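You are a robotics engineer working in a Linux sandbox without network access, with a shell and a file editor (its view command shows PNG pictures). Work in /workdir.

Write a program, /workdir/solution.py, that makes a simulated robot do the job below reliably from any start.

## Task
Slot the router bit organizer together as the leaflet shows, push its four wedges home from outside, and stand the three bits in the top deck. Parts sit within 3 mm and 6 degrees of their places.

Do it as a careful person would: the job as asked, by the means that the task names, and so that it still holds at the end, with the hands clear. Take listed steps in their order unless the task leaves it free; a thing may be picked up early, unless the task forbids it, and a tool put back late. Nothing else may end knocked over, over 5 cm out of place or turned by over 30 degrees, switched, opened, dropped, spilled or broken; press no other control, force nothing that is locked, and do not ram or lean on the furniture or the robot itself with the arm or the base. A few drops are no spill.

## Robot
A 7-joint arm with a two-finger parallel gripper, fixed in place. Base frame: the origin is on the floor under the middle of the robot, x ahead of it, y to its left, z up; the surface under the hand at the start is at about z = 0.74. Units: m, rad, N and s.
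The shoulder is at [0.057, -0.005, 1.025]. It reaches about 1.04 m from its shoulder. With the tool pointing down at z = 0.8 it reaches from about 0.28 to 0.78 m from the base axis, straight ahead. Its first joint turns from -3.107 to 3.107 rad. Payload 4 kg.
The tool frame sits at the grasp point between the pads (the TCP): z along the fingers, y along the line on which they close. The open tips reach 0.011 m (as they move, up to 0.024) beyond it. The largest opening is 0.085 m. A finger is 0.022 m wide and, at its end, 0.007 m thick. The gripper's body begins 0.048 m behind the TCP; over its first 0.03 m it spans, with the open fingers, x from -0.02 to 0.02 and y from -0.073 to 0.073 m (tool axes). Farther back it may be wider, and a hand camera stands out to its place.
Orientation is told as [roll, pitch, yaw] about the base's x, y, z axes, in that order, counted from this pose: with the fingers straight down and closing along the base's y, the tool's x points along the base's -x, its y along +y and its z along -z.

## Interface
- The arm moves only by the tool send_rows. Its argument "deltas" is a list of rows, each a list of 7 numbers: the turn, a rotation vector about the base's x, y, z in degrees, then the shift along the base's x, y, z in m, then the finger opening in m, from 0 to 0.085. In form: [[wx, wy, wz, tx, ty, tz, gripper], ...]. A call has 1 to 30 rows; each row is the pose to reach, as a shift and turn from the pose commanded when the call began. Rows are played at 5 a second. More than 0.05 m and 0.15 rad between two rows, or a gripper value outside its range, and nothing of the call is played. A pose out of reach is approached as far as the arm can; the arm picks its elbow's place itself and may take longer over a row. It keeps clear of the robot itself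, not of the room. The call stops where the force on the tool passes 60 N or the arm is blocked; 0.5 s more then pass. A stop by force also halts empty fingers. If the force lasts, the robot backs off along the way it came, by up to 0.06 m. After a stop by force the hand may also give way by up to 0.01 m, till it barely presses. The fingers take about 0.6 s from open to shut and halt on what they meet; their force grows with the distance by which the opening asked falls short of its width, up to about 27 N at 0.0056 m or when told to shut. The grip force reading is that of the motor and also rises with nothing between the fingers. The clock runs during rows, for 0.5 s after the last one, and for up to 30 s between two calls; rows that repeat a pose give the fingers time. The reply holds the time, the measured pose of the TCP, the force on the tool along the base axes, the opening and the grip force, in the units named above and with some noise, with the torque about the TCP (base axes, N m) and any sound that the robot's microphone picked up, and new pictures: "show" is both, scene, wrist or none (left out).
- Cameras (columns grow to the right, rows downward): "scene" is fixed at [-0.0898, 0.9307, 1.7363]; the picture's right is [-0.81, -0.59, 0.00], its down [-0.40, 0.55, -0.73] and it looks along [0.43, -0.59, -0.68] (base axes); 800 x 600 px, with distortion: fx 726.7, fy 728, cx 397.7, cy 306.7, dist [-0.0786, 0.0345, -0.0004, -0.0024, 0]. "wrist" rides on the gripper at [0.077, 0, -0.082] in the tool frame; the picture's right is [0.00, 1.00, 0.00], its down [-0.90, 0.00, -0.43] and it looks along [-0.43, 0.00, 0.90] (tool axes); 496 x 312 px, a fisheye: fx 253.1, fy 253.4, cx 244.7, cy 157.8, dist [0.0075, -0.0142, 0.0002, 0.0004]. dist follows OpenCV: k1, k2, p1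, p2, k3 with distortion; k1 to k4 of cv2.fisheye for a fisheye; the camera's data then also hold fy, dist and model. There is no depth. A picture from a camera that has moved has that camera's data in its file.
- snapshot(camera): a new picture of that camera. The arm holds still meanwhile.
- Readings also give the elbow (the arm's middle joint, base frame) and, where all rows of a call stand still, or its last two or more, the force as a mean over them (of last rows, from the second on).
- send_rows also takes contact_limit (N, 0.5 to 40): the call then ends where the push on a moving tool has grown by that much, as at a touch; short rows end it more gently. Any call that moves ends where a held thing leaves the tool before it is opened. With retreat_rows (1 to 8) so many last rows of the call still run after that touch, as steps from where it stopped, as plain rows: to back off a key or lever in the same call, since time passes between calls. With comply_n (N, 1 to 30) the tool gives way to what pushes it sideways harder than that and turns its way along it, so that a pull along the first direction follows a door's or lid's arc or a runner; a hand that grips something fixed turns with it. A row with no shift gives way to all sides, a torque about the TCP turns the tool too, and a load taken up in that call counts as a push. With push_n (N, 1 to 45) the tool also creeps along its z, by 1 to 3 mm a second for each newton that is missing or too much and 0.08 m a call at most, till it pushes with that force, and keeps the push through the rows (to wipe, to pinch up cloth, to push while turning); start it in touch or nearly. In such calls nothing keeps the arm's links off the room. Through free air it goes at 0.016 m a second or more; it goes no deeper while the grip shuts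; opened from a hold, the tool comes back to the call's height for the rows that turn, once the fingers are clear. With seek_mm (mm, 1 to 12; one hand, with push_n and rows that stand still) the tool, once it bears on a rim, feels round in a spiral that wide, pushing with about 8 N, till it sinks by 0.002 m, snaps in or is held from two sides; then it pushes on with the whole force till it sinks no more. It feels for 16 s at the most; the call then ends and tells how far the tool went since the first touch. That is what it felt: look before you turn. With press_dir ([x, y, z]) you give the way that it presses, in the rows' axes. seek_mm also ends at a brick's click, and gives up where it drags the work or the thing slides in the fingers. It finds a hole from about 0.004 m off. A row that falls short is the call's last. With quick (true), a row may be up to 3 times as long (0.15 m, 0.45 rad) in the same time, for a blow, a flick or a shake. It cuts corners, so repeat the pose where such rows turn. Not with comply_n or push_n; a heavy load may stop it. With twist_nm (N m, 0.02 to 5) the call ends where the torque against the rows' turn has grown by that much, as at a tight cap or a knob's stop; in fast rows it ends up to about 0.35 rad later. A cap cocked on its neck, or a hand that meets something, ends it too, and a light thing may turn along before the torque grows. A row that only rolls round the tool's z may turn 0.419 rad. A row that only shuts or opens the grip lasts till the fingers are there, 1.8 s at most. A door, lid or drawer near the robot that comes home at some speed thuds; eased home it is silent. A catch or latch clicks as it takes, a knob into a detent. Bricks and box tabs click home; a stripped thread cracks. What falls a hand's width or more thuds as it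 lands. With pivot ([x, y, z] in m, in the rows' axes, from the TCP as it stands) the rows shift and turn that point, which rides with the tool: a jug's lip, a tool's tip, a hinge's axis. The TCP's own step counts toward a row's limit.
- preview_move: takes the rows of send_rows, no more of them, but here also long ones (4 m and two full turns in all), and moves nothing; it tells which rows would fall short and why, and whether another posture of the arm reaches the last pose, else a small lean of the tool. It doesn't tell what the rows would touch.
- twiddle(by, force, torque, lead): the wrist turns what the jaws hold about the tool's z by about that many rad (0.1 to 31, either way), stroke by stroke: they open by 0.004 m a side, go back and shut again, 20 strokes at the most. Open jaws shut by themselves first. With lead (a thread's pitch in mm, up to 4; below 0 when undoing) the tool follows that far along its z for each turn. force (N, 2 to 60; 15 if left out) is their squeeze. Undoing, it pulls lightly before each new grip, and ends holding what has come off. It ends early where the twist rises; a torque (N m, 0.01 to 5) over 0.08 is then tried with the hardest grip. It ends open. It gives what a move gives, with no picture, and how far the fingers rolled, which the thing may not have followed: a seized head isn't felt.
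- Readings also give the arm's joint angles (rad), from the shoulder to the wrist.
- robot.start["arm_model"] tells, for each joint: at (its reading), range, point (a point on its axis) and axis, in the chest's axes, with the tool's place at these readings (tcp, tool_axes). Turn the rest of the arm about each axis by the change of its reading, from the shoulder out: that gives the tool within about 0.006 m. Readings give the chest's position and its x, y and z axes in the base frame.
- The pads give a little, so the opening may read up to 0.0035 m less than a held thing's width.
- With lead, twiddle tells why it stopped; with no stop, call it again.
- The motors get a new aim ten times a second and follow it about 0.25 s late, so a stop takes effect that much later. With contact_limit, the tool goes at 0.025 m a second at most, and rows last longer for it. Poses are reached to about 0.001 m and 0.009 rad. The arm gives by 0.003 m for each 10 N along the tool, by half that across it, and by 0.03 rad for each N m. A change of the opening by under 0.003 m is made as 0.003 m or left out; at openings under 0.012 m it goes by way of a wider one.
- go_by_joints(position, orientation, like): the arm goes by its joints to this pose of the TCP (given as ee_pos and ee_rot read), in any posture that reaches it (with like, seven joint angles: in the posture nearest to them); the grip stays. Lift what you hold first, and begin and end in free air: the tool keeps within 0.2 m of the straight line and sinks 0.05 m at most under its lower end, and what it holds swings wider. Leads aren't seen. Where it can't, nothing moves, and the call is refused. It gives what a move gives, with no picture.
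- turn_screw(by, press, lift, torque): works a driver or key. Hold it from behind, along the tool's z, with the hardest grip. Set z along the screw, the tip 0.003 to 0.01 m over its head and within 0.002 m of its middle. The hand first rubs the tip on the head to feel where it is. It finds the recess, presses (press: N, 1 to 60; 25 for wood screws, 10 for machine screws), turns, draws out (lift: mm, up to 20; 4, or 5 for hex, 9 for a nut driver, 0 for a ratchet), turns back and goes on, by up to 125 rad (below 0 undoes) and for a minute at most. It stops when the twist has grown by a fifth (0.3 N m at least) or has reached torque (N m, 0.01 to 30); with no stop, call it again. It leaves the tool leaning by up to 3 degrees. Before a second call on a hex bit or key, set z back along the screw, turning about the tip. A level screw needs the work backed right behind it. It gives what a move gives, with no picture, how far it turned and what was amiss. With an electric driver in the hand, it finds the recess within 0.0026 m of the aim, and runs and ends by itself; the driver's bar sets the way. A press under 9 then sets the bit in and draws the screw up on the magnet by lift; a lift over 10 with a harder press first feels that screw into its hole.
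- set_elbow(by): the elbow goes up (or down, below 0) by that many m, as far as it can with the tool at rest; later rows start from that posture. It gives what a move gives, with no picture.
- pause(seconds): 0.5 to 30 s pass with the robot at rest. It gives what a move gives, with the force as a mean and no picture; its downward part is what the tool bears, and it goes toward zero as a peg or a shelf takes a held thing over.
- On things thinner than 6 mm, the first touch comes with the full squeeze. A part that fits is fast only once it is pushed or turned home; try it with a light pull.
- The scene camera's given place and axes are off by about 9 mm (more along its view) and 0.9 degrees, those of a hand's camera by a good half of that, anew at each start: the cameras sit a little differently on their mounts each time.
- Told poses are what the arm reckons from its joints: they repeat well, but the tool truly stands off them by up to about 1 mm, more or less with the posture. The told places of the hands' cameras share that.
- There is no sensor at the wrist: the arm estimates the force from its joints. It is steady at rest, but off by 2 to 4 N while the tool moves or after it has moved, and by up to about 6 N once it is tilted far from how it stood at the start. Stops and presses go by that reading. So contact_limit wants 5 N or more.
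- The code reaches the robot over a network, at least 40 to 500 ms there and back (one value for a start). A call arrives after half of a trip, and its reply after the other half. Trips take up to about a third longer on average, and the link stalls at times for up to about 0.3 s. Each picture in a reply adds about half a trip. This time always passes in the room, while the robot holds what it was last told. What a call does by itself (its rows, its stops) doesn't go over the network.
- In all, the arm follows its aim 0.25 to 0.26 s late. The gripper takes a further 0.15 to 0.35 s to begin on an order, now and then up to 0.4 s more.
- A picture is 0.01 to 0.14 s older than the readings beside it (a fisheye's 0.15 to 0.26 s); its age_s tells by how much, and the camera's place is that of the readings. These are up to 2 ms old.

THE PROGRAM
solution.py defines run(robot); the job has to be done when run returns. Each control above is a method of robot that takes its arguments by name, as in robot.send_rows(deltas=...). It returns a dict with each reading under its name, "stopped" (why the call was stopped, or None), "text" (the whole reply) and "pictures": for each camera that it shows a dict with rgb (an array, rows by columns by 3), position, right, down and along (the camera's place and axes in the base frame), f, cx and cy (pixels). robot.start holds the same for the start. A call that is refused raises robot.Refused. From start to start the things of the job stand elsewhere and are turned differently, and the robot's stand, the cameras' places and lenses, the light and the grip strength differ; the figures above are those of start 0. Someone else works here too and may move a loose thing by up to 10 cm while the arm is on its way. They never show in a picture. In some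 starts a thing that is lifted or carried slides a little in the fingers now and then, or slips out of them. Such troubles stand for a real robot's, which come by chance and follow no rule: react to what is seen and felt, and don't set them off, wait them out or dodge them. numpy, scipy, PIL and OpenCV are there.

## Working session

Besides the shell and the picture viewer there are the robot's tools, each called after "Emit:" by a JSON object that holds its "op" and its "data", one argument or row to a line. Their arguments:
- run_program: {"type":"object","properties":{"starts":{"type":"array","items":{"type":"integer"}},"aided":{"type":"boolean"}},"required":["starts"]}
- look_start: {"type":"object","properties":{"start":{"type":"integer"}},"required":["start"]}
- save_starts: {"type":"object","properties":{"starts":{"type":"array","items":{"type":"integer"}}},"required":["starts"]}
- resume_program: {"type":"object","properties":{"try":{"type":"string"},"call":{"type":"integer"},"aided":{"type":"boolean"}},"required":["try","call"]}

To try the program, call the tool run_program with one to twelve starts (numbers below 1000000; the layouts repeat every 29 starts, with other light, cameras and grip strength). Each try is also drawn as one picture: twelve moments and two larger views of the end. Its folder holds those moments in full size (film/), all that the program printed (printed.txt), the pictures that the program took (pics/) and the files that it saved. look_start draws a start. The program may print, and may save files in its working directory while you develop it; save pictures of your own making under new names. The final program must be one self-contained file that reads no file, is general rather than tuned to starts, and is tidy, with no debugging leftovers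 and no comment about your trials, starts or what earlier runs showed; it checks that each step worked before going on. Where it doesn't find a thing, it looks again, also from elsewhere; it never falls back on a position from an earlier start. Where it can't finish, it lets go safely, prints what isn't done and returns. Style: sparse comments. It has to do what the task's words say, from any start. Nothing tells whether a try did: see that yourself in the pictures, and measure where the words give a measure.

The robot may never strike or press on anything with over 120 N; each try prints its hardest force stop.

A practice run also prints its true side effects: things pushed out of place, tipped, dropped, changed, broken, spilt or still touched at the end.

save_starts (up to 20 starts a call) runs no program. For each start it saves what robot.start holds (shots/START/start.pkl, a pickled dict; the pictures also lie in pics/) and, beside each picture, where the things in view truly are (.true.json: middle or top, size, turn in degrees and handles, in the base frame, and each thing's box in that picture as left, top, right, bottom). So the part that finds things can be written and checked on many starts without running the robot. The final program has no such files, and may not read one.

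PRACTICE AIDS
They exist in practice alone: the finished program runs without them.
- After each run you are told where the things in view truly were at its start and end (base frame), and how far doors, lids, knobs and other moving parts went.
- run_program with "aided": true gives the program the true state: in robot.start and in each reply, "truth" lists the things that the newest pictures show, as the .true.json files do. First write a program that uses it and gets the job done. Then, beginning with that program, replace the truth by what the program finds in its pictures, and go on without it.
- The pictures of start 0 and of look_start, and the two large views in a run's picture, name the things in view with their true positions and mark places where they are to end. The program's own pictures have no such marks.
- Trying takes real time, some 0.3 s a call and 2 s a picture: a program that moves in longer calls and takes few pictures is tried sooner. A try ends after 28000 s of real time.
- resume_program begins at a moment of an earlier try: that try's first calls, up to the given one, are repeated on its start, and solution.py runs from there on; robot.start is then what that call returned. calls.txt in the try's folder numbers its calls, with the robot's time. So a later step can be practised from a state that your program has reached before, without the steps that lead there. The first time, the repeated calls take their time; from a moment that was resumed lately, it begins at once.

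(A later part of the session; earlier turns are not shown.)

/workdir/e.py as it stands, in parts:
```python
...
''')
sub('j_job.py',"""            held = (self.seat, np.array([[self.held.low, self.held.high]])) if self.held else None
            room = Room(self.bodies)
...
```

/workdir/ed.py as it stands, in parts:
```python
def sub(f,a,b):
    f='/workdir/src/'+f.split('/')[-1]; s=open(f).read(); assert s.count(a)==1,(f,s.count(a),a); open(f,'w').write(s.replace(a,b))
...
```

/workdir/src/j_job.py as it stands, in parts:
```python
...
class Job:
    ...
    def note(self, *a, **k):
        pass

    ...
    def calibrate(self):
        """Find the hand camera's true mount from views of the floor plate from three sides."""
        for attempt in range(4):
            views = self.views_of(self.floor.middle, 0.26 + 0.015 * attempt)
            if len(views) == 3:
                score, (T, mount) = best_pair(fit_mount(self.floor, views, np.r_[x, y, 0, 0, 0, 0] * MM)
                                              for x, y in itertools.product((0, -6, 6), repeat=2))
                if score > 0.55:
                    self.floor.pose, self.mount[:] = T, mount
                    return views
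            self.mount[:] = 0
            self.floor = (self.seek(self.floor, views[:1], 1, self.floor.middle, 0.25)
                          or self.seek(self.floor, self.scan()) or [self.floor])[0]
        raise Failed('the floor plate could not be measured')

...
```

```bash
cd /workdir && python - <<'E'
from ed import *
sub('j_job.py','itertools.product((0, -6, 6), repeat=2))','itertools.product(range(-8, 9, 4), repeat=2))')
E
cat build.py; cat src/g_arm.py src/h_plan.py
```

```text
import glob,sys
s=''.join(open(f).read() for f in sorted(glob.glob('/workdir/src/[a-y]_*.py')))
for f in sys.argv[1:]: s+='\n\n'+open(f).read()
open('/workdir/solution.py','w').write(s)


# ---------------------------------------------------------------- arm

DOWN = np.diag([-1.0, 1.0, -1.0])
SHOULDER = np.array([0.06, 0.0, 1.025])
UPPER_ARM, FOREARM, WRIST = 0.4208, 0.3143, 0.3095
JOINT_LIMITS = np.array([3.05, 2.19, 3.05, 2.53, 3.05, 2.04, 3.05])
OPEN = 0.085
LENS = np.array([0.077, 0.0, -0.082])


def hand_pose(position, yaw, lean=0.0):
    """Fingers down; the camera looks along yaw, and lean tips the fingers that way too."""
    return pose(position, rotation(EZ * yaw) @ rotation(-EY * lean) @ DOWN)


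def euler(T):
    R = T[:3, :3] @ DOWN
    return [np.arctan2(R[2, 1], R[2, 2]), -np.arcsin(np.clip(R[2, 0], -1, 1)), np.arctan2(R[1, 0], R[0, 0])]


def posture(T):
    """Elbow-up joint angles for a hand pose and their least room to a limit; below 0 it's out of reach."""
    w = T[:3, 3] - WRIST * T[:3, 2] - SHOULDER
    span = np.linalg.norm(w)
    bend = np.arccos(np.clip((span ** 2 - UPPER_ARM ** 2 - FOREARM ** 2) / (2 * UPPER_ARM * FOREARM), -1, 1))
    q1 = np.arctan2(w[1], w[0])
    q2 = np.arccos(w[2] / span) - np.arctan2(FOREARM * np.sin(bend), UPPER_ARM + FOREARM * np.cos(bend))
    M = (rotation(EZ * q1) @ rotation(EY * (q2 + bend))).T @ T[:3, :3] * [-1, -1, 1]
    q = np.array([q1, q2, 0, bend, -np.arctan2(M[1, 2], M[0, 2]), np.arccos(np.clip(M[2, 2], -1, 1)),
                  -np.arctan2(M[2, 1], -M[2, 0])])
    return q, min((JOINT_LIMITS - np.abs(q)).min(), 2 * (bend - 0.47), q[5] - 0.15, 1.9 - abs(q[4]))


def tip_reach(opening):
    return -0.033 + np.sqrt(0.0575 ** 2 - (opening / 2 - 0.0057) ** 2)


def gripper(opening):
    """The hand and wrist as boxes in the tool frame, each as its low and high corner."""
    half, tip = opening / 2 / MM, tip_reach(opening) / MM
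    finger = [(11, half, half + 8, tip - 14, tip), (11, half, half + 15, tip - 37, tip - 14),
              (14, half + 1, half + 25, tip - 45, tip - 37), (20, half + 1, half + 32, -62, tip - 45)]
    wide = max(half + 32, 64)
    boxes = [((-x, y0, z0), (x, y1, z1)) for x, a, b, z0, z1 in finger for y0, y1 in ((a, b), (-b, -a))]
    boxes += [((-22, -wide, -80), (22, wide, -48)), ((-51, -64, -130), (44, 64, -78)),
              ((40, -27, -130), (102, 27, -68)), ((-48, -48, -330), (48, 48, -130)), ((0, -47, -200), (90, 47, -130))]
    return np.array(boxes) * MM


def hand_body(T, opening, holding):
    """What the hand hides from its camera."""
    boxes = gripper(opening)[:9] / MM + [[-1.5], [1.5]]
    if holding:
        boxes[:8:2, 0, 1] += 2.5
        boxes[1:8:2, 1, 1] -= 2.5
    return Body('hand', [block(*box.T) for box in boxes], T)


def between(A, B, step=0.04, swing=0.12):
    """Poses along the straight way from A to B, without A."""
    move, spin = B[:3, 3] - A[:3, 3], rotvec(B[:3, :3] @ A[:3, :3].T)
    n = int(max(1, np.ceil(np.linalg.norm(move) / step), np.ceil(np.linalg.norm(spin) / swing)))
    return [pose(A[:3, 3] + move * t, rotation(spin * t) @ A[:3, :3]) for t in np.arange(1, n + 1) / n]


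def polar(T, roll):
    """A hand pose as azimuth, radius, height, tilt (2) and spin, with the spin nearest to that wrist roll."""
    x, y = T[:2, 3] - SHOULDER[:2]
    azimuth = np.arctan2(y, x)
    R = rotation(-EZ * azimuth) @ T[:3, :3] @ DOWN
    tilt = unit(np.cross(EZ, R[:, 2])) * np.arccos(np.clip(R[2, 2], -1, 1))
    spin = roll + wrap(heading(rotation(-tilt) @ R) + np.pi - roll)
    return np.array([azimuth, np.hypot(x, y), T[2, 3], tilt[0], tilt[1], spin])


def unpolar(c):
    R = rotation(EZ * c[0]) @ rotation([c[3], c[4], 0]) @ rotation(EZ * (c[5] - np.pi)) @ DOWN
    return pose((SHOULDER[0] + c[1] * np.cos(c[0]), c[1] * np.sin(c[0]), c[2]), R)


def sweep(a, b, pace=1.0):
    """Row poses from one polar pose to another, with short steps at both ends."""
    marks = [unpolar(a + (b - a) * t) for t in np.linspace(0, 1, 9)]
    length, angle = np.max([apart(A, B) for A, B in zip(marks, marks[1:])], 0) * 8
    n = int(np.ceil(max(length / 0.042, angle / 0.13) / pace - 0.01))
    return [unpolar(a + (b - a) * min((k + 0.4) / (n - 0.2), 1)) for k in range(n + 1)] if n else []


class Arm:
    """`aim` is the pose last commanded, which rows count from; `pose` is the measured one."""

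    def __init__(self, robot):
        self.robot = robot
        self.grip = OPEN
        self.note(robot.start)
        self.aim = self.pose

    def note(self, reply):
        roll, pitch, yaw = reply['ee_rot']
        self.pose = pose(reply['ee_pos'], rotation(EZ * yaw) @ rotation(EY * pitch) @ rotation(EX * roll) @ DOWN)
        self.joints = np.array(reply['joint angles'])
        self.force = np.array(reply['force'])
        self.opening = reply['opening']
        self.stopped = reply['stopped']

    def follow(self, poses, grips=None, **options):
        """Play poses as rows; False if the arm was stopped or fell short."""
        grips = np.full(len(poses), self.grip) if grips is None else grips
        for first in range(0, len(poses), 30):
            rows = [[*(rotvec(T[:3, :3] @ self.aim[:3, :3].T) / DEG), *(T[:3, 3] - self.aim[:3, 3]), grip]
                    for T, grip in zip(poses[first:first + 30], grips[first:])]
            self.note(self.robot.send_rows(deltas=np.round(rows, 6).tolist(), **options))
            self.aim, self.grip = poses[first + len(rows) - 1], rows[-1][6]
            distance, angle = apart(self.aim, self.pose)
            if self.stopped or distance > 6 * MM or angle > 2.5 * DEG:
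                self.aim = self.pose
                return False
            if not options:
                self.aim = self.aim @ twist(0.3 * untwist(inverse(self.aim) @ self.pose))
        return True

    def glide(self, T, step=0.02, **options):
        return self.follow(between(self.aim, T, step, min(0.12, step * 6)) + [T], **options)

    def nudge(self, move, step=0.02, **options):
        return self.glide(pose(move) @ self.aim, step, **options)

    def jump(self, T):
        """Go by the joints into the elbow-up posture."""
        try:
            self.note(self.robot.go_by_joints(position=T[:3, 3].tolist(), orientation=[float(a) for a in euler(T)],
                                              like=posture(T)[0].tolist()))
        except self.robot.Refused:
            return False
        self.aim = self.pose
        return not self.stopped

    def fingers(self, opening):
        self.follow([self.aim] * 2, [float(np.clip(opening, 0, OPEN))] * 2)


# ---------------------------------------------------------------- planning grasps and ways

def either_way(centres, axis, width, cost, depth=8):
    return [(centre, axis * sign, width, depth, cost) for centre in centres for sign in (1, -1)]


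# Pad centre, closing axis, width, how far the tips may pass the centre (mm), and a cost.
GRIPS = {
    'cheek': either_way([(0, 8, 58)], EX, 12, 0, 12) + either_way([(0, -22, 26), (0, 40, 56)], EX, 12, 2, 12)
    + either_way([(0, 31.5, 56)], EY, 60, 1) + either_way([(0, 31, 84), (0, -28.4, 52)], EY, 26, 2)
    + either_way([(0, y, 35) for y in (9, 55)], EZ, 70, 2)
    + either_way([(0, y, -4) for y in (-32, 32)], EY, 24, 4),
    'rail': [((-28, 0, 22), EY, 12, 12, 0), ((28, 0, 22), -EY, 12, 12, 0)]
    + either_way([(x, 0, 22) for x in (-48, 0, 48)], EY, 12, 1.2, 12)
    + either_way([(x, 0, 20) for x in (-90, 90)], EY, 12, 5, 12)
    + either_way([(x, 0, z) for x in (-90.75, 90.75) for z in (3, -2.5, -5.5)], EX, 18.5, 5)
    + either_way([(x, 0, 17.5) for x in (-40, 0, 40)], EZ, 35, 1)
    + either_way([(x, 0, 17.5) for x in (-93, -58, -20, 20, 58, 93)], EZ, 35, 4),
    'deck': either_way([(0, 0, 6)], EY, 46, 0) + either_way([(x, 0, 6) for x in (-21, 21)], EY, 46, 0.6)
    + either_way([(x, 0, 6) for x in (-50, 50)], EY, 46, 3) + either_way([(x, 0, 6) for x in (-92, 92)], EY, 46, 6)
    + either_way([(x, y, 6) for x in (-94, -21, 21, 94) for y in (-10, 10)], EZ, 12, 4)
    + either_way([(x, 0, 6) for x in (-92.75, 92.75)], EX, 22.5, 6),
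    'wedge': either_way([(17.5, 0, 10)], EY, 12, 0) + either_way([(x, 0, 10) for x in (13, 21)], EY, 12, 0.8)
    + either_way([(13, 0, z) for z in (8, 11, 14)], EX, 18, 2, 3.5) + either_way([(13, 0, 10)], EZ, 20, 2)
    + either_way([(x, 0, 4.5) for x in (-18, -8, 2)], EY, 12, 5) + either_way([(0, 0, 4)], EX, 43.2, 5),
}
# How a part may be laid down between two grips; a wedge settles on its head's end from a slant.
LAYINGS = {'cheek': [turn(EY, QUARTER), turn(EY, -QUARTER)], 'rail': ON_SIDES,
           'wedge': [*ON_SIDES, turn(EY, QUARTER), turn(EY, 108 * DEG)]}
BACK = 0.05


def grips_of(body):
    """A bit is taken by its head, unless it stands on it; if it lies, so that a leaning pad's corner meets the head."""
    if body.kind not in BITS:
        return GRIPS[body.kind]
    width = dict(zip(BITS, (25, 19, 16)))[body.kind]
    if abs(body.pose[2, 2]) < 0.7:
        grips, length = [], body.high[2] / MM
        for roll, (height, across, cost) in itertools.product(range(-32, 33, 8), ((28, width, 0), (14, 8, 2), (3, 8, 4))):
            grips += either_way([(0, 0, height)], rotation(EZ * roll * DEG) @ EX, across, cost + abs(roll) / 8)
        return grips + either_way([(0, 0, length / 2)], EZ, length, 5)
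    height, width = (35, width) if body.pose[2, 2] > 0 else (12, 8)
    return [((0, 0, height), rotation(EZ * a * DEG) @ EX, width, 8, 0) for a in range(0, 360, 15)]


def backed(T, distance):
    return T @ shift(z=-distance)


def box_gap(points, boxes, far):
    gap = far
    for low, high in boxes:
        near = points[(points[:, 2] > low[2] - gap) & (points[:, 2] < high[2] + gap)]
        if len(near):
            gap = min(gap, np.sqrt((np.maximum(np.maximum(low - near, near - high), 0) ** 2).sum(1).min()))
    return gap


class Room:
    """The bench and the bodies on it, as obstacles."""

    def __init__(self, bodies):
        self.clouds = [body.cloud for body in bodies]
        self.bounds = np.array([(cloud.min(0), cloud.max(0)) for cloud in self.clouds]).reshape(-1, 2, 3)

    def gap(self, T, boxes, far):
        """Clearance, up to far, of boxes in the frame T."""
        corners = apply(T, boxes[:, CORNERS, [0, 1, 2]])
        low, high = corners.min(1)[:, None] - far, corners.max(1)[:, None] + far
        near = ((low < self.bounds[:, 1]) & (high > self.bounds[:, 0])).all(-1)
        gap = min(far, corners[..., 2].min() - TABLE)
        for k in np.nonzero(near.any(0))[0]:
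            if gap > 0:
                gap = box_gap(apply(inverse(T), self.clouds[k]), boxes[near[:, k]], gap)
        return gap

    def hand_gap(self, poses, opening, gap=3 * MM):
        boxes = gripper(opening)
        for T in poses:
            gap = self.gap(T, boxes, gap) if gap > 0 else gap
        return gap


class Goal:
    """Where a part is to end, and the straight way by which it gets there."""

    def __init__(self, T, way=-EZ, travel=0.0, seat=None, slot=None):
        self.pose, self.way, self.travel, self.seat, self.slot = T, way, travel, seat, slot

    def before(self, distance):
        return pose(-self.way * (self.travel + distance)) @ self.pose

    def miss(self, body):
        """How far a body is off the way to this goal, and how far short of it."""
        short = (apply(self.pose, (body.low + body.high) / 2) - body.middle) @ self.way
        return moved(self.before(short - self.travel), body.pose, body), short


class Grasp:
    """`seat` is the hand's pose in the part's frame."""

    def __init__(self, seat, width, opening, release, goal, cost):
        self.seat, self.width, self.opening, self.release = seat, width, opening, release
        self.goal, self.cost = goal, cost


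def lean_cost(rise):
    return (np.arccos(np.clip(-rise, -1, 1)) / (25 * DEG)) ** 2


def candidates(body, goals, grips):
    """Grasps that come from above both where the body is and at a goal, cheapest first."""
    found = []
    R = body.pose[:3, :3]
    own = apply(inverse(body.pose), body.cloud)
    lowest = (own @ R[2]).min()
    grounds = [(own @ g.pose[2, :3]).min() if g.seat is None else g.seat for g in goals]
    for centre, y, width, depth, cost in grips:
        if abs(R[2] @ y) > 0.7:
            continue
        centre, width, depth = np.array(centre) * MM, width * MM, depth * MM
        sides = own[np.abs((own - centre) @ y) > width / 2 - 2 * MM] - centre
        axis = np.eye(3)[np.abs(y).argmin()]
        square = min((s * e for e in (axis, np.cross(y, axis)) for s in (1, -1)), key=lambda e: e @ R[2])
        for lean in np.arange(-60, 61, 7.5):
            z = rotation(y * lean * DEG) @ square
            x = np.cross(y, z)
            faces = sides[np.abs(sides @ x) < 11 * MM] @ z

            def room(up, ground):
                corner = 11 * MM * abs(x @ up) + max(2.5 * MM, 1.2 * MM + (width / 2 + 0.011) * abs(y @ up))
                return min(depth, (centre @ up - ground - corner) / max(-z @ up, 0.1))

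            for goal, ground in zip(goals, grounds):
                up = goal.pose[2, :3]
                if max(z @ up, z @ R[2]) > -0.45 or abs(y @ up) > (0.3 if up[2] > 0.5 else 0.55):
                    continue
                # A wedge is best guided with the camera over the organizer.
                blind = 0.5 * (x @ goal.pose[:3, :3].T @ goal.way < 0 and goal.way[2] > -0.5)
                price = cost + blind + lean_cost(z @ R[2]) + lean_cost(z @ up) * (3 if goal.slot else 1)
                for less in (0, 3 * MM):
                    reach = min(room(R[2], lowest), room(up, ground)) - less
                    lack = max(0, 1.2 * MM - reach - 11 * MM * abs(x @ R[2]))
                    if lack <= (0 if goal.slot or body.kind in BITS else 3 * MM) and reach > faces.min(initial=1) + 4 * MM:
                        seat = pose(centre + z * (reach - tip_reach(width)), np.c_[x, y, z])
                        found.append((price + 60 * (depth - reach) + 200 * less + 2000 * lack, seat, width, goal))
    return sorted(found, key=lambda entry: entry[0])


def reach_cost(poses):
    margin = min(posture(T)[1] for T in poses)
    return np.inf if margin < 0.05 else 12 * max(0, 0.45 - margin) ** 2


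def opening_cost(room, poses, width, plays):
    """The best opening for fingers that come or go along the poses, with its cost."""
    best = np.inf, 0
    for play in plays:
        opening = min(width + 2 * play, OPEN)
        gap = room.hand_gap(poses, opening)
        if gap > 0.8 * MM:
            best = min(best, (max(2.4 * MM / gap - 1, 0) + 0.1 * (plays[0] - play) / MM, opening))
        if gap > 2.0 * MM:
            break
    return best


def plan_grasp(body, goals, bodies, limit=25.0, grips=None):
    """The cheapest grasp that can take the body and bring it to one of the goals, or None."""
    here, there = Room(bodies), Room([other for other in bodies if other is not body])
    best, known = None, {}

    def judge(room, T, width, plays, passed):
        key = room is here, (T + 0.123).round(4).tobytes()
        if key not in known:
            poses = [backed(T, d) for d in (0, 0.012, 0.027, BACK)] + passed
            cost = reach_cost([T, *poses[3:], shift(z=0.025) @ poses[-1]])
            extra, opening = opening_cost(room, poses, width, np.array(plays) * MM) if cost < limit else (0, 0)
            known[key] = cost + extra, opening, posture(T)[0][6]
        return known[key]

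    for price, seat, width, goal in candidates(body, goals, grips or grips_of(body)):
        if price >= limit:
            break
        start = body.pose @ seat
        price += 3 * sum(np.abs(start - missed)[:3].max(0) @ [1, 1, 1, 30] < 0.5 for missed in body.missed)
        taking, opening, roll = judge(here, start, width, (9, 6, 4, 2.2), [start])
        if price + taking < limit:
            passed = [goal.before(d) @ seat for d in (0, 0.015)]
            leaving, release, end_roll = judge(there, goal.pose @ seat, width, (6, 4, 2.2), passed)
            price += taking + leaving + 0.04 * abs(roll - end_roll)
            if price < limit:
                best, limit = Grasp(seat, width, opening, release, goal, price), price
    return best


def plan_shove(body, bodies):
    """Two hand poses between which the shut fingers push the body into the open, or None."""
    others = [other for other in bodies if other is not body]
    room, rest = Room(bodies), Room(others)
    cloud, middle, things = body.cloud, body.middle, np.vstack(rest.clouds)
    things = things[things[:, 2] > cloud[:, 2].min() + 4 * MM]
    solid, plan = cKDTree(things), cKDTree(things[:, :2])
    spare, moves = min(solid.query(cloud)[0].min() - MM, 3 * MM), []
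    for angle in np.arange(24) * np.pi / 12:
        way = rotation(EZ * angle) @ EX
        for length in np.arange(1, 14) * 0.01:
            if solid.query(cloud + way * length, distance_upper_bound=0.01)[0].min() < spare:
                break
            end = (middle + way * length)[:2]
            remote = max(abs(np.linalg.norm(end) - 0.55) - 0.1, 0)
            if length > 0.035:
                moves.append((0.2 * length + remote - min(plan.query(end)[0], 0.09), angle, length))
    for _, angle, length in sorted(moves)[:60]:
        way = rotation(EZ * angle) @ EX
        behind = middle + way * (((cloud - middle) @ way).min() - 0.018)
        for lean, side, spin in itertools.product((0, 18 * DEG, 32 * DEG), *[np.arange(4) * QUARTER] * 2):
            R = rotation(rotation(EZ * (angle + side)) @ EX * lean) @ hand_pose(behind, angle + spin + QUARTER)[:3, :3]
            tip = np.r_[behind[:2], cloud[:, 2].min() + 2.5 * MM + 11 * MM * np.sin(lean)]
            start = backed(pose(tip, R), tip_reach(0))
            end = pose(way * (length + 0.008)) @ start
            down, across, up = (between(A, B, 0.015) for A, B in
                                ((backed(start, BACK), start), (start, end), (end, backed(end, BACK))))
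            if (reach_cost([down[0], start, end, up[-1]]) < 2 and room.hand_gap(down, 0) > 1.5 * MM
                    and rest.hand_gap(across + up, 0) > 1.5 * MM):
                return start, end
    return None


def slot_goals(slot, frame):
    return [Goal(frame @ slot.place @ S, frame[:3, :3] @ slot.way, slot.travel, slot.seat if S[2, 2] > 0 else None, slot)
            for S in SYMMETRIES.get(slot.kind, [np.eye(4)])]


def reachable(c):
    """The polar pose, drawn in as far as the arm's reach asks."""
    c = c.copy()
    while c[1] > 0.45 and posture(unpolar(c))[1] < 0.12:
        c[1] -= 0.01
    return c


def routes(a, b):
    yield [a, b]
    for height in (0.86, 0.92, 0.98, 1.06):
        ends = [reachable(np.r_[c[:2], max(c[2], height), c[3:]]) for c in (a, b)]
        yield [a, *ends, b]
        for radius in (0.52, 0.62, 0.42):
            yield [a, ends[0], *(reachable(np.r_[c[0], radius, c[2], 0, 0, c[5]]) for c in ends), ends[1], b]


def plan_route(room, start, roll, end, opening, load=None, inland=None):
    """Row poses from start to end that keep the hand clear of the room.

    A load, posed in the tool frame, is kept clear too, and over the bench: inland tells how far a point is from its edge.
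    """
    boxes, wanted = gripper(opening), 0.03

    def gap(T):
        hand = room.gap(T, boxes, wanted)
        return min(hand, room.gap(T @ load.pose, np.array([[load.low, load.high]]), wanted)) if load else hand

    def margin(poses):
        return min(0.12, *(inland(apply(T, load.middle)) for T in poses)) if load else 0

    spares = [(T[:3, 3], gap(T) - MM) for T in (start, end)]
    best = -np.inf, None
    for stops in routes(polar(start, roll), polar(end, posture(end)[0][6])):
        poses = [T for a, b in zip(stops, stops[1:]) for T in sweep(a, b, 0.35)]
        joints, rooms = zip(*map(posture, [start] + poses + [end]))
        score = 0.08 * (margin([start, *poses, end]) - margin([start, end]))
        if min(rooms) < min(0.02, rooms[0], rooms[-1]) or np.abs(np.diff(joints[1:], axis=0)).max(initial=0) > 1:
            score = -0.02
        for T in poses[::-1]:
            if score > best[0]:
                need = min(wanted, *(spare + 0.3 * np.linalg.norm(T[:3, 3] - p) for p, spare in spares))
                free = gap(T)
                score = min(score, free - need - (0.03 if free < min(MM, need) else 0))
        if score > best[0]:
            best = score, stops
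        if score > -MM:
            break
    return [T for a, b in zip(best[1], best[1][1:]) for T in sweep(a, b)]
```

```bash
cd /workdir && cat src/f_find.py src/f_hunt.py src/b_shapes.py
```

```text
# ---------------------------------------------------------------- finding things by colour

# Redness, yellowness and brightness, as log ratios to the green bench top.
PALE = (0.08, 0.48), (-0.25, 0.5), (0.08, 9)
BROWN = (0.27, 0.68), (0.1, 0.65), (-9, 0.55)
COLOURS = {
    'bench': ((-0.15, 0.09), (-0.1, 0.1), (-0.8, 9)),
    'floor': PALE, 'deck': PALE, 'rack': BROWN, 'block': BROWN,
    'leaflet': ((0.08, 0.6), (-0.25, 0.6), (-0.6, 9)),
    'rail': ((0.48, 1.0), (0.06, 0.65), (-9, 9)),
    'wedge': ((0.22, 0.7), (-0.11, 0.28), (-9, 0.1)),
    'red bit': ((0.55, 9), (-0.4, 0.1), (-9, 9)),
    'yellow bit': ((0.1, 0.7), (0.55, 9), (-9, 9)),
    'blue bit': ((-9, 0.12), (-9, -0.3), (-9, 9)),
}
QUARTER = np.pi / 2
UPRIGHT, UPSIDE_DOWN = np.eye(4), turn(EX, np.pi)
ON_SIDES = [turn(EX, QUARTER), turn(EX, -QUARTER)]
RESTS = {'deck': [UPRIGHT, ON_SIDES[0]], 'rail': [UPRIGHT, ON_SIDES[0], UPSIDE_DOWN],
         'wedge': [UPRIGHT, *ON_SIDES, UPSIDE_DOWN, turn(EY, QUARTER), turn(EY, 209 * DEG)],
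         'red bit': [UPRIGHT, ON_SIDES[0], UPSIDE_DOWN], 'yellow bit': [UPRIGHT, ON_SIDES[0]],
         'blue bit': [UPRIGHT, ON_SIDES[0]]}


def bench_colour(view):
    """The colour of the green bench top in this picture, if enough of it shows."""
    red, green, blue = np.moveaxis(view.smooth, -1, 0)
    likely = (green > red) & (green > blue) & (green * green > 1.14 * red * blue) & (green > 50)
    return np.median(view.smooth[likely], 0) if likely.mean() > 0.04 else None


def tints(view, bench):
    red, green, blue = np.moveaxis(np.log((view.smooth + 4) / (bench + 4)), -1, 0)
    return red - green, green - blue, green


def membership(view, kind):
    """How well each pixel has the kind's colour; an overexposed one may be redder or yellower than it shows."""
    slack = np.moveaxis((view.smooth > 248) * [0.15, 0.3, 0], -1, 0)
    grades = [np.minimum(value + more - low, high - value)
              for value, more, (low, high) in zip(view.tints, slack, COLOURS[kind])]
    return (0.5 + np.min(grades, 0) / 0.08).clip(0, 1).astype(np.float32)


def silhouette(view, body):
    if view.sights is None:
        rows, columns = view.rgb.shape[:2]
        view.sights = view.rays(np.stack(np.meshgrid(np.arange(columns), np.arange(rows)), -1)) @ view.pose[:3, :3]
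    camera = view.pose
    middle = apply(inverse(camera), body.middle)
    distance = np.linalg.norm(middle)
    mask = view.sights @ middle > np.sqrt(max(distance ** 2 - body.radius ** 2, 0))
    mask[mask] = body.hides(apply(camera, view.sights[mask] * (distance + body.radius)), camera[:3, 3])
    return mask


def grown(mask, pixels):
    return cv2.dilate(mask.astype(np.uint8), cv2.getStructuringElement(cv2.MORPH_ELLIPSE, (2 * pixels + 1,) * 2)) > 0


def evidence(view, kind, known, on_top=False):
    """How well each pixel has the kind's colour; NaN where the hand or a known body is seen.

    For a thing that may lie on top of other bodies, only the pixels with their own colours are ruled out.
    """
    image, tint = membership(view, kind), np.dstack(view.tints)
    hidden = np.zeros(image.shape, bool)
    for body in [*view.covers, *known]:
        key = id(body.solids[0]), body.pose.tobytes(), view.mount.tobytes()
        if key not in view.masks:
            view.masks[key] = ndimage.binary_fill_holes(silhouette(view, body))
        mask = view.masks[key]
        if not on_top or body.kind in (kind, 'hand', 'leaflet'):
            hidden |= mask
        elif mask.any():
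            image[mask] *= (np.abs(tint[mask] - np.median(tint[mask], 0)) > [0.12, 0.12, 0.45]).any(1)
    if on_top:
        image = cv2.morphologyEx(image, cv2.MORPH_OPEN, np.ones((3, 3), np.uint8))
    image[grown(hidden, 2)] = np.nan
    return image


def painted(body):
    """The portion that has the kind's colour."""
    return Body(body.kind, body.solids[1:], body.pose) if body.kind in BITS else body


def overlap(body, views, images):
    """Intersection over union of the body's silhouettes with the coloured areas there."""
    both = either = 0.0
    for view, image in zip(views, images):
        mask = silhouette(view, painted(body))
        if mask.any():
            inside = image[mask]
            around = image[grown(mask, int(np.clip(np.sqrt(mask.sum()) / 3, 3, 9))) & ~mask]
            both += np.nansum(inside)
            either += np.isfinite(inside).sum() + np.nansum(around)
    return (both + 7) / (either + 10)


class Plan:
    """A grid over part of the bench, onto which the views are laid at chosen heights."""

    def __init__(self, low, high, cell):
        self.cell = cell
        self.xy = np.stack(np.meshgrid(np.arange(low[0], high[0], cell), np.arange(low[1], high[1], cell)), -1)

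    def cropped(self, area, *maps):
        """The plan, an area and more maps on it, cut down to that area with a border."""
        window = ndimage.find_objects(grown(area, 25).astype(int))[0]
        xy = self.xy[window]
        return Plan(xy[0, 0], xy[-1, -1] + self.cell / 2, self.cell), area[window], *(m[window] for m in maps)

    def inland(self, area):
        """A function that tells how far inside the area a point lies; outside it's below 0."""
        depth = (ndimage.distance_transform_edt(area) - ndimage.distance_transform_edt(~area)) * self.cell
        return lambda point: depth[tuple(np.clip((point[:2] - self.xy[0, 0])[::-1] // self.cell, 0,
                                                 np.array(area.shape) - 1).astype(int))]

    def mosaic(self, views, images, z, doubt=0.2):
        points = np.dstack([self.xy, np.full(self.xy.shape[:2], z)])
        total, count = np.zeros((2, *self.xy.shape[:2]), np.float32)
        for view, image in zip(views, images):
            uv = view.project(points)
            value = np.where(view.within(uv), view.sample(uv, image), np.nan)
            total += np.nan_to_num(value)
            count += np.isfinite(value)
        return total / (count + doubt)

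    def stencil(self, xy, reach):
        """Positive on a cross-section, negative on a band around it."""
        size = int(reach / self.cell) + 6
        mask = np.zeros((2 * size + 1,) * 2, np.uint8)
        cells = np.round(xy / self.cell).astype(int) + size
        mask[cells[:, 1], cells[:, 0]] = 1
        mask = ndimage.binary_fill_holes(cv2.morphologyEx(mask, cv2.MORPH_CLOSE, np.ones((5, 5), np.uint8)))
        band = grown(mask, 4) & ~grown(mask, 1)
        return (mask / mask.sum() - 0.7 * band / band.sum()).astype(np.float32)

    def guesses(self, body, views, images, ground, allowed):
        """Likely poses of a body that rests on the ground as it is turned now, with their scores."""
        cloud = painted(body).cloud
        if body.kind == 'leaflet':
            cloud = cloud[cloud[:, 1] < -0.04] * [1, 1, 0]
        seat = -np.r_[(cloud.min(0) + cloud.max(0))[:2] / 2, body.cloud[:, 2].min()]
        cloud = cloud + seat
        cloud[:, :2] *= 1 - self.cell / 2 / cloud.max(0)[:2]
        low, high = cloud[:, 2].min(), cloud[:, 2].max()
        levels = [high] if high - low < 0.015 else low + (high - low) * np.array([0.15, 0.5, 0.85])
        reach = np.linalg.norm(cloud[:, :2], axis=1).max()
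        layers = [(self.mosaic(views, images, ground + z), self.stencil(cloud[np.abs(cloud[:, 2] - z) < 0.005, :2], reach))
                  for z in levels]
        yaws = np.linspace(0, 360, 2 * int(np.clip(reach / self.cell * 1.5, 6, 45)), endpoint=False)
        scores = np.zeros((len(yaws), *allowed.shape), np.float32)
        for k, yaw in enumerate(yaws):
            for mosaic, stencil in layers:
                spin = cv2.getRotationMatrix2D((len(stencil) // 2,) * 2, -yaw, 1)
                scores[k] += cv2.filter2D(mosaic, -1, cv2.warpAffine(stencil, spin, stencil.shape),
                                          borderType=cv2.BORDER_CONSTANT) * allowed / len(layers)
        best = scores.max(0)
        peaks = np.argwhere((best == ndimage.maximum_filter(best, int(min(reach, 0.03) / self.cell) * 2 + 1)) & (best > 0.15))
        return [(best[i, j], flat(*self.xy[i, j], ground, yaws[scores[:, i, j].argmax()] * DEG), shift(*seat) @ body.pose)
                for i, j in peaks]


def resting(body, lift=1.5 * MM, tilt=2 * DEG):
    """Prior spreads of a body that lies on something level."""
    up = body.pose[2, :3] ** 2
    return np.r_[np.sqrt(up * lift ** 2 + (1 - up) * (8 * MM) ** 2), np.sqrt(up * (8 * DEG) ** 2 + (1 - up) * tilt ** 2)]


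def rate(body, views, images, known, spreads=None):
    """Fit the body where it is guessed and tell how well edges and colours bear it out; upright is likelier."""
    fit = Fit([body], [resting(body) if spreads is None else spreads], views, known, reaches=(6, 4, 2.5, 1.5))
    share = fit.matched.sum() / (fit.sighted.sum() + 4 + 0.05 * fit.sighted.max())
    return share * overlap(body, views, images) * (1 if body.pose[2, 2] > 0.9 else 0.9)


def search(body, views, known, plan, allowed, spots, grounds):
    """The body's best rated pose at each of the likeliest spots, best first."""
    images = [evidence(view, body.kind, known, len(grounds) > 1) for view in views]
    guesses = [guess for rest in RESTS.get(body.kind, [UPRIGHT]) for ground in grounds
               for guess in plan.guesses(body.at(rest), views, images, ground, allowed)]
    guesses.sort(key=lambda guess: -guess[0])
    found = []
    while guesses and len(found) < spots:
        top, centre, _ = guesses[0]
        here = [np.linalg.norm((place - centre)[:2, 3]) < 0.022 for _, place, _ in guesses]
        trials = [body.at(place @ turn(EZ, yaw) @ rest) for score, place, rest in itertools.compress(guesses, here)
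                  if score > 0.55 * top for yaw in headings(body.at(rest))]
        found.append(best_of(trials, views, images, known))
        guesses = [guess for guess, near in zip(guesses, here) if not near]
    return sorted(found, key=lambda pair: -pair[0])


def headings(body):
    """The turns that a coloured patch doesn't tell apart."""
    upright = abs(body.pose[2, 2]) > 0.9
    if body.kind in BITS:
        return [0] if upright else np.arange(8) * np.pi / 4
    return [0] if body.kind in ('floor', 'deck', 'block') else [0, np.pi]


def best_of(trials, views, images, known):
    """The best rated trial; a doubtful one is jogged, as its edges may have caught on the wrong ones."""
    ground, best = trials[0].cloud[:, 2].min(), (0, trials[0])
    for attempt in range(4):
        score, body = best_pair((rate(trial, views, images, known), trial) for trial in trials)
        if score < best[0] + 0.02:
            break
        best = score, body
        if not 0.15 < score < 0.66:
            break
        axes = body.pose[:3, np.abs(body.pose[2, :3]).argsort()[:2]].T
        step, drop = min(6 * MM, body.radius / 7), min(0, ground - body.cloud[:, 2].min())
        trials = [body.at(shift(*(size * step * axis)[:2], drop) @ body.pose) for axis in axes for size in (-2, -1, 1, 2)]
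    return best


def bench_area(green):
    labels, _ = ndimage.label(ndimage.binary_opening(green, iterations=2))
    sizes = np.bincount(labels.ravel())
    cells = np.argwhere(green & (labels > 0) & (sizes[labels] > 0.1 * sizes[1:].max()))[:, ::-1]
    return cv2.fillConvexPoly(np.zeros(green.shape, np.uint8), cv2.convexHull(cells.astype(np.int32)), 1) > 0


def level_spin(body):
    """Turn a bit about its own axis so that its x is level."""
    if body.kind in BITS:
        up = body.pose[2, :3]
        angle = np.arctan2(-up[0], up[1]) if abs(up[2]) < 0.9 else -heading(body.pose) * np.sign(up[2])
        body.pose = body.pose @ turn(EZ, angle)


def lookalikes(body):
    """The poses that a body may have been taken for from afar."""
    turns = [turn(EX, k * QUARTER) @ T for T in HALF_TURNS for k in range(4)][1:]
    jogs = [shift(x * MM, y * MM) for x, y in ((-3, 0), (3, 0), (0, -5), (0, 5))]
    pitches = [turn(EY, angle * DEG) for angle in (-29, -18, 18, 29) if body.pose[2, 2] < 0.5]
    turns = {'wedge': turns + pitches, 'rail': turns[:3], 'cheek': jogs, 'deck': []}.get(body.kind, [UPSIDE_DOWN])
    if body.kind in BITS and abs(body.pose[2, 2]) < 0.7:
        turns += [turn(body.pose[2, :3], angle * DEG) for angle in (-14, -9, -4.5, 4.5, 9, 14)]
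    pivot = pose((painted(body).low + painted(body).high) / 2)
    others = [body.at(body.pose @ pivot @ T @ inverse(pivot)) for T in turns]
    return [shift(z=body.cloud[:, 2].min() - other.cloud[:, 2].min()) @ other.pose for other in others]


# ---------------------------------------------------------------- finding a fallen part, however it lies

class EdgeMap:
    """A view's edge pixels, each as its ray and the plane through the camera that holds the edge."""

    def __init__(self, view):
        self.view, self.eye = view, view.pose[:3, 3]
        slopes = np.stack([cv2.Sobel(cv2.GaussianBlur(view.smooth, (0, 0), 0.7), -1, *d) for d in ((1, 0), (0, 1))])
        channel = (slopes ** 2).sum(0).argmax(-1)
        slopes = np.take_along_axis(slopes, channel[None, ..., None], -1)[..., 0]
        edges = cv2.Canny(*slopes.astype(np.int16), 16, 30, L2gradient=True) > 0
        edges &= ~grown(silhouette(view, view.covers[0]), 4)
        edges[0, 0] = True
        uv = np.argwhere(edges)[:, ::-1].astype(float)
        self.rays = view.rays(uv)
        self.planes = unit(np.cross(self.rays, view.rays(uv + unit(slopes[::-1, edges].T) * [1, -1])))
        gaps, nearest = ndimage.distance_transform_edt(~edges, return_indices=True)
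        self.gaps, self.nearest = gaps.astype(np.float32), (np.cumsum(edges).reshape(edges.shape) - 1)[tuple(nearest)]

    def meet(self, points):
        """For each point, whether it's in the picture, how close an edge passes, and that edge's plane."""
        uv = self.view.project(points)
        inside = self.view.within(uv)
        columns, rows = np.moveaxis(np.round(uv * inside[..., None]).astype(int), -1, 0)
        planes = self.planes[self.nearest[rows, columns]]
        miss = ((points - self.eye) * planes).sum(-1)
        return inside, inside * (self.gaps[rows, columns] < 2) * np.exp(-(miss / (1.2 * MM)) ** 2), planes


def edges_in_space(views, known, around, radius):
    """Points and directions of the edges on which the views agree, apart from those of known bodies."""
    maps, found = [EdgeMap(view) for view in views], [np.zeros((0, 6))]
    heights = TABLE + np.arange(-1.5, 150, 1.5) * MM
    for own in maps:
        steep = own.rays[:, 2] < -0.5
        rays, planes = own.rays[steep][::2], own.planes[steep][::2]
        points = own.eye + rays[:, None] * ((heights - own.eye[2]) / rays[:, 2:])[..., None]
        near = np.linalg.norm(points[:, 20, :2] - around[:2], axis=1) < radius
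        points, planes = points[near], planes[near]
        sighted, votes = np.zeros((2, *points.shape[:2]))
        moments = np.zeros((*points.shape, 3)) + planes[:, None, :, None] * planes[:, None, None, :]
        for other in maps:
            if other is not own and len(points):
                inside, weight, normal = other.meet(points)
                sighted, votes = sighted + inside, votes + weight
                moments += weight[..., None, None] * normal[..., :, None] * normal[..., None, :]
        likely = votes > 1.1
        values, vectors = np.linalg.eigh(moments[likely])
        scores, directions = np.zeros(votes.shape), np.zeros(points.shape)
        scores[likely] = (votes[likely] - 25 * values[:, 0]) / np.sqrt(sighted[likely]) * (values[:, 1] > 0.03)
        directions[likely] = vectors[..., 0]
        best = np.arange(len(points)), scores.argmax(1)
        found.append(np.c_[points[best], directions[best]][scores[best] > 0.7])
    found = np.vstack(found)
    found = found[np.unique(np.round(found[:, :3] / (3 * MM)), axis=0, return_index=True)[1]]
    strange = cKDTree(np.vstack([body.cloud for body in known])).query(found[:, :3])[0] > 5 * MM
    found = found[strange & (found[:, 2] > TABLE + 6 * MM)]
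    if len(found) < 8:
        return np.zeros((2, 0, 3))
    _, near = cKDTree(found[:, :3]).query(found[:, :3], 8)
    steps = found[near, :3] - found[:, None, :3]
    inline = ((np.abs((found[near, 3:] * found[:, None, 3:]).sum(-1)) > 0.95) & (np.linalg.norm(steps, axis=-1) < 0.01)
              & (np.linalg.norm(np.cross(steps, found[:, None, 3:]), axis=-1) < 2 * MM))
    found = found[inline.sum(1) > 2]
    return found[:, :3], found[:, 3:]


def along(point, direction):
    """A frame at the point with its z along the direction."""
    x = unit(np.cross(direction, np.eye(3)[np.abs(direction).argmin()]))
    return pose(point, np.c_[x, np.cross(direction, x), direction])


def settle(T, model, tree, points, directions):
    """Draw a pose onto the edges in space; how many of them it then explains, and the pose."""
    for reach in (7, 6, 4, 3, 2.5, 2):
        local = apply(inverse(T), points)
        distance, k = tree.query(local, distance_upper_bound=(reach + 1) * MM)
        near = np.isfinite(distance)
        near[near] = np.abs((directions[near] @ T[:3, :3] * model.tangents[k[near]]).sum(1)) > 0.9
        local, k = local[near], k[near]
        across = np.eye(3) - model.tangents[k, :, None] * model.tangents[k, None, :]
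        J = np.concatenate([across, np.cross(local[:, None], across)], -1).reshape(-1, 6)
        miss = (across @ (local - model.points[k])[..., None]).ravel()
        T = T @ twist(np.linalg.solve(J.T @ J + np.diag([0.5] * 3 + [5e-4] * 3), J.T @ miss))
    return len(set(k)), T


def hunt(body, views, known, around, radius):
    """The pose of a flat part that best explains the strange edges in the views, with its rating."""
    points, directions = edges_in_space(views, known, around, radius)
    model, dice, cell = body.solids[0], np.random.default_rng(0), 4 * MM
    tree, size = cKDTree(model.points), int(2 * body.radius / cell) + 3
    holds = np.array([turn(EZ, angle) @ inverse(along(point, sign * tangent)) for angle in np.arange(48) * np.pi / 24
                      for point, tangent in zip(model.points[::2], model.tangents[::2]) for sign in (1, -1)])
    probes = model.points[dice.permutation(len(model.points))[:70]]

    def cells(xyz):
        return (np.round(xyz / cell).astype(int).clip(-size, size) + size) @ (2 * size + 1) ** np.arange(3)

    probed = cells(probes @ holds[:, :3, :3].transpose(0, 2, 1) + holds[:, None, :3, 3])
    blur = (CORNERS - 0.5) * cell
    trials = []
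    for seed in dice.permutation(len(points))[:250]:
        frame = along(points[seed], directions[seed])
        grid = np.zeros((2 * size + 1) ** 3, np.uint8)
        grid[cells(apply(inverse(frame), points)[:, None] + blur)] = 1
        trials.append(settle(frame @ holds[grid[probed].sum(1).argmax()], model, tree, points, directions))
    rivals = []
    for _, T in sorted(trials, key=lambda pair: -pair[0]):
        trial = body.at(T)
        if len(rivals) < 12 and trial.cloud[:, 2].min() > TABLE - 4 * MM and all(moved(T, r.pose, body) > 0.005 for r in rivals):
            rivals.append(trial)
    fits = [Fit([trial], [np.repeat([3 * MM, 3 * DEG], 3)], views, known, reaches=(4, 2.5, 1.5)) for trial in rivals]
    return best_pair([(0, body)] + [(fit.mean(fit.clarity, 100), fit.bodies[0]) for fit in fits])


def patches(views, images, plan, allowed, count):
    """The points in space at which the views best agree on a small coloured patch."""
    heights = TABLE + np.arange(0.5, 32) * plan.cell
    volume = np.array([plan.mosaic(views, images, z, doubt=1) for z in heights])
    volume = (ndimage.gaussian_filter(volume, 1) - ndimage.gaussian_filter(volume, 4)) * allowed
    peaks = np.argwhere((volume == ndimage.maximum_filter(volume, 13)) & (volume > 0.1))
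    return [np.r_[plan.xy[i, j], heights[k]] for k, i, j in peaks[np.argsort(-volume[tuple(peaks.T)])[:count]]]


def tumble(body, views, images, known, centre):
    """The pose of a small part, turned any way, that best explains the coloured patch round a point, with its rating."""
    dice, shape = np.random.default_rng(0), painted(body.at(np.eye(4)))
    own = 0.9 * (dice.permutation(shape.cloud)[:50] - shape.middle)
    whole = dice.permutation(body.at(np.eye(4)).cloud)[:100] - shape.middle
    patch = []
    for view, image in zip(views, images):
        middle, scale = view.project(centre), view.focal[0] / np.linalg.norm(centre - view.pose[:3, 3])
        pixels = np.argwhere(image > 0.5)[:, ::-1]
        pixels = pixels[np.linalg.norm(pixels - middle, axis=1) < 1.2 * shape.radius * scale]
        if view.within(middle) and len(pixels) > 20:
            patch.append((view, np.nan_to_num(image, nan=0.5), dice.permutation(pixels)[:20], scale))

    def cover(guesses):
        turns = Rotation.from_quat(guesses[:, 3:]).as_matrix()
        points = own @ turns.transpose(0, 2, 1) + guesses[:, None, :3]
        scores = -100 * np.maximum(TABLE - MM - guesses[:, 2] - (whole @ turns[:, 2].T).min(0), 0)
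        for view, image, pixels, scale in patch:
            uv = view.project(points)
            gaps = ((uv[:, :, None] - pixels) ** 2).sum(-1).min(1)
            scores += view.sample(uv, image).mean(1) + np.exp(-gaps / (6 * MM * scale) ** 2).mean(1)
        return scores

    guesses = np.c_[dice.normal(centre, 3 * MM, (2000, 3)), unit(dice.normal(size=(2000, 4)))]
    guesses = guesses[np.argsort(-cover(guesses))[:200]]
    for spread in np.linspace(1, 0.3, 40):
        tried = dice.normal(guesses, spread * np.repeat([2.5 * MM, 0.07], (3, 4)))
        guesses = np.where((cover(tried) > cover(guesses))[:, None], tried, guesses)
    rivals = []
    for guess in guesses[np.argsort(-cover(guesses))]:
        T = pose(guess[:3], Rotation.from_quat(guess[3:]).as_matrix()) @ pose(-shape.middle)
        if len(rivals) < 48 and all(moved(T, rival.pose, body) > 5 * MM for rival in rivals):
            rivals.append(body.at(T))
    return best_pair((rate(rival, views, images, known, np.repeat([4 * MM, 12 * DEG], 3)), rival) for rival in rivals)


# ---------------------------------------------------------------- shapes

def rectangle(x, y, width, height, radius=0.0):
    """Counter-clockwise outline."""
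    points = []
    for k, (sx, sy) in enumerate([(1, 1), (-1, 1), (-1, -1), (1, -1)]):
        cx, cy = x + sx * (width / 2 - radius), y + sy * (height / 2 - radius)
        for a in (np.linspace(0, 90, 5) if radius else [0]):
            points.append((cx + radius * np.cos((90 * k + a) * DEG), cy + radius * np.sin((90 * k + a) * DEG)))
    return points


def circle(x, y, radius):
    return [(x + radius * np.cos(a), y + radius * np.sin(a)) for a in np.arange(12) * 30 * DEG]


class Prism:
    """An outline with holes (mm) in two of a part's axes, extruded along the third."""
    CELL = 0.25 * MM

    def __init__(self, outline, holes, axes, low, high, spacing=3.0):
        self.axes = list(axes)
        rings = [np.array(outline, float) * MM] + [np.array(h, float)[::-1] * MM for h in holes]
        self.low = np.r_[rings[0].min(0), low * MM]
        self.high = np.r_[rings[0].max(0), high * MM]
        size = ((self.high - self.low)[:2] / self.CELL).astype(int) + 2
        self.solid = np.zeros(size[::-1], np.uint8)
        for k, ring in enumerate(rings):
            corners = np.round((ring - self.low[:2]) / self.CELL * 16).astype(np.int32)
            cv2.fillPoly(self.solid, [corners], int(k == 0), shift=4)
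        self.solid = cv2.erode(self.solid, np.ones((3, 3), np.uint8), borderValue=0).astype(bool)
        back = np.argsort(self.axes)
        self.points, self.tangents, self.normals, self.others = (
            np.array(column)[:, back] for column in zip(*self._edges(rings, spacing * MM)))
        self.corners = np.array(list(itertools.product(*zip(self.low, self.high))))[:, back]
        u, v, w = (np.linspace(a, b, int((b - a) / spacing / 1.4 / MM) + 2) for a, b in zip(self.low, self.high))
        faces = np.stack(np.meshgrid(u, v, w[[0, -1]]), -1).reshape(-1, 3)
        rim = np.vstack(rings + [p[:2] for p in self.points[:, self.axes] if p[2] == self.low[2]])
        self.cloud = np.vstack([faces[self._inside(faces)], *(np.c_[rim, np.full(len(rim), z)] for z in w)])[:, back]

    def _edges(self, rings, spacing):
        def along(length):
            n = max(1, int(round(length / spacing)))
            margin = min(0.5, 1.5 * MM / length)
            return np.linspace(margin, 1 - margin, n) if n > 1 else [0.5]

        low, high = self.low[2], self.high[2]
        for ring in rings:
            steps = np.roll(ring, -1, 0) - ring
            outward = np.c_[unit(steps)[:, ::-1] * [1, -1], np.zeros(len(ring))]
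            for k, step in enumerate(steps):
                for t in along(np.linalg.norm(step)):
                    for level, face in ((low, -EZ), (high, EZ)):
                        yield np.r_[ring[k] + t * step, level], np.r_[unit(step), 0], face, outward[k]
                if outward[k] @ outward[k - 1] < 0.75:
                    for t in along(high - low):
                        yield np.r_[ring[k], low + t * (high - low)], EZ, outward[k], outward[k - 1]

    def edges(self, eye):
        sight = eye - self.points
        seen = ((sight * self.normals).sum(1) > 0) | ((sight * self.others).sum(1) > 0)
        return self.points[seen], self.tangents[seen]

    def _inside(self, q):
        cell = np.round((q[..., :2] - self.low[:2]) / self.CELL).astype(int)
        rows, columns = self.solid.shape
        return self.solid[cell[..., 1].clip(0, rows - 1), cell[..., 0].clip(0, columns - 1)]

    def hides(self, points, eye):
        a = points[:, self.axes]
        d = eye[self.axes] - a
        d[np.abs(d) < 1e-9] = 1e-9
        skin = 0.1 * MM
        t0, t1 = (self.low + skin - a) / d, (self.high - skin - a) / d
        enter = np.maximum(np.minimum(t0, t1).max(1), 0.4 * MM / np.linalg.norm(d, axis=1))
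        leave = np.minimum(np.maximum(t0, t1).min(1), 1)
        hit = enter < leave
        if hit.any():
            t = enter[hit, None] + (leave - enter)[hit, None] * np.linspace(0, 1, 20) ** 1.5
            hit[hit] = self._inside(a[hit, None] + t[..., None] * d[hit, None]).any(1)
        return hit


def block(x, y, z):
    return Prism([(x[0], y[0]), (x[1], y[0]), (x[1], y[1]), (x[0], y[1])], [], (0, 1, 2), *z, spacing=6.0)


class Turned:
    """A solid of revolution about z, from (radius, height) pairs in mm, rising."""

    def __init__(self, profile):
        self.profile = np.array(profile, float) * MM
        reach = self.profile[:, 0].max()
        self.corners = np.array(list(itertools.product((-reach, reach), (-reach, reach), self.profile[[0, -1], 1])))
        levels = np.r_[self.profile[:, 1], np.arange(*self.profile[[0, -1], 1], 3 * MM)]
        radii = np.r_[self.profile[:, 0], np.interp(levels[len(self.profile):], *self.profile.T[::-1])]
        self.cloud = np.array([(x, y, z) for r, z in zip(radii, levels) for x, y in circle(0, 0, r)])

    def edges(self, eye):
        points, tangents = [], []
        away, toward = np.hypot(*eye[:2]) + 1e-9, np.arctan2(eye[1], eye[0])
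        steps = np.diff(self.profile, axis=0)
        normals = unit(steps)[:, ::-1] * [1, -1]
        for (r0, z0), (dr, dz), (nr, nz) in zip(self.profile, steps, normals):
            n = max(1, int(np.hypot(dr, dz) / (2 * MM)))
            for t in (np.arange(n) + 0.5) / n:
                r, z = r0 + t * dr, z0 + t * dz
                grazing = (r - nz * (eye[2] - z) / nr) / away if abs(nr) > 0.05 else 2
                if abs(grazing) < 0.9:
                    for a in toward + np.arccos(grazing) * np.array([1, -1]):
                        points.append((r * np.cos(a), r * np.sin(a), z))
                        tangents.append(unit(np.array([dr * np.cos(a), dr * np.sin(a), dz])))
        for (r, z), before, after in zip(self.profile[1:], normals, normals[1:]):
            for a in np.linspace(0, 2 * np.pi, max(12, int(r * 2500)), endpoint=False):
                facing = [nr * (away * np.cos(a - toward) - r) + nz * (eye[2] - z) > 0 for nr, nz in (before, after)]
                if facing[0] != facing[1] or (facing[0] and before @ after < 0.5):
                    points.append((r * np.cos(a), r * np.sin(a), z))
                    tangents.append((-np.sin(a), np.cos(a), 0))
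        return np.reshape(points, (-1, 3)), np.reshape(tangents, (-1, 3))

    def hides(self, points, eye):
        steps = np.geomspace(1.0, 60, 24)[None, :, None] * MM
        q = points[:, None] + steps * unit(eye - points)[:, None]
        radius = np.interp(q[..., 2], self.profile[:, 1], self.profile[:, 0], left=0, right=0)
        return (np.hypot(q[..., 0], q[..., 1]) < radius - 0.3 * MM).any(1)


class Placed:
    """A solid at a pose within its body."""

    def __init__(self, solid, T):
        self.solid, self.pose, self.back = solid, T, inverse(T)
        self.corners, self.cloud = apply(T, solid.corners), apply(T, solid.cloud)

    def edges(self, eye):
        points, tangents = self.solid.edges(apply(self.back, eye))
        return apply(self.pose, points), tangents @ self.pose[:3, :3].T

    def hides(self, points, eye):
        return self.solid.hides(apply(self.back, points), apply(self.back, eye))
```

```bash
cd /workdir && cat > build.py <<'E'
import ast,glob,sys
def clean(text):
    lines=text.split('\n'); drop=set()
    for n in ast.walk(ast.parse(text)):
        if isinstance(n,ast.Expr) and isinstance(n.value,ast.Call) and ast.unparse(n.value.func)=='self.note': drop|=set(range(n.lineno-1,n.end_lineno))
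        if isinstance(n,ast.FunctionDef) and n.name=='note': drop|=set(range(n.lineno-1,n.end_lineno+1))
    return '\n'.join(l for i,l in enumerate(lines) if i not in drop)
s=''.join((clean if f.endswith('j_job.py') and not sys.argv[1:] else str)(open(f).read()) for f in sorted(glob.glob('/workdir/src/[a-y]_*.py')))
for f in sys.argv[1:]: s+='\n\n'+open(f).read()
open('/workdir/solution.py','w').write(s)
E
python - <<'E'
from ed import *
sub('g_arm.py','''            self.note(self.robot.send_rows(deltas=np.round(rows, 6).tolist(), **options))
''','''            try:
                self.note(self.robot.send_rows(deltas=np.round(rows, 6).tolist(), **options))
            except self.robot.Refused:
                return False
''')
E
python build.py; python - <<'E'
import ast,re,collections
s=open('/workdir/solution.py').read(); t=ast.parse(s)
print(len(s.split('\n')),'lines'); print([(i+1,len(l)) for i,l in enumerate(s.split('\n')) if len(l)>120])
words=collections.Counter(re.findall(r'\w+',s))
defs=[n.name for n in ast.walk(t) if isinstance(n,(ast.FunctionDef,ast.ClassDef))]+[n.id for n in ast.walk(t) if isinstance(n,ast.Name) and isinstance(n.ctx,ast.Store)]
print('unused',sorted({d for d in defs if words[d]<2}))
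st={n.attr for n in ast.walk(t) if isinstance(n,ast.Attribute) and isinstance(n.ctx,ast.Store)}; ld={n.attr for n in ast.walk(t) if isinstance(n,ast.Attribute) and isinstance(n.ctx,ast.Load)}
print('attrs',st-ld)
for f in ast.walk(t):
    if isinstance(f,ast.FunctionDef):
        a={n.id for n in ast.walk(f) if isinstance(n,ast.Name) and isinstance(n.ctx,ast.Store)}|{x.arg for x in f.args.args}; b={n.id for n in ast.walk(f) if isinstance(n,ast.Name) and isinstance(n.ctx,ast.Load)}
        if a-b-{'_','attempt','self'}: print(f.name,a-b)
E
grep -rc REFUSED runs/0[12]*/log.txt | grep -v ':0' | head
```

```text
2163 lines
[(536, 122), (568, 124), (730, 123), (740, 126), (741, 122), (748, 121), (795, 122), (938, 129), (954, 121), (1172, 122), (1277, 123), (1364, 121), (1388, 122), (1573, 121), (1578, 121), (1579, 122), (1679, 122), (1753, 124), (1767, 121), (1785, 125), (1956, 125)]
unused ['run']
attrs {'force'}
runs/013_start15/log.txt:1
runs/014_start17/log.txt:1
runs/018_start59/log.txt:1
```

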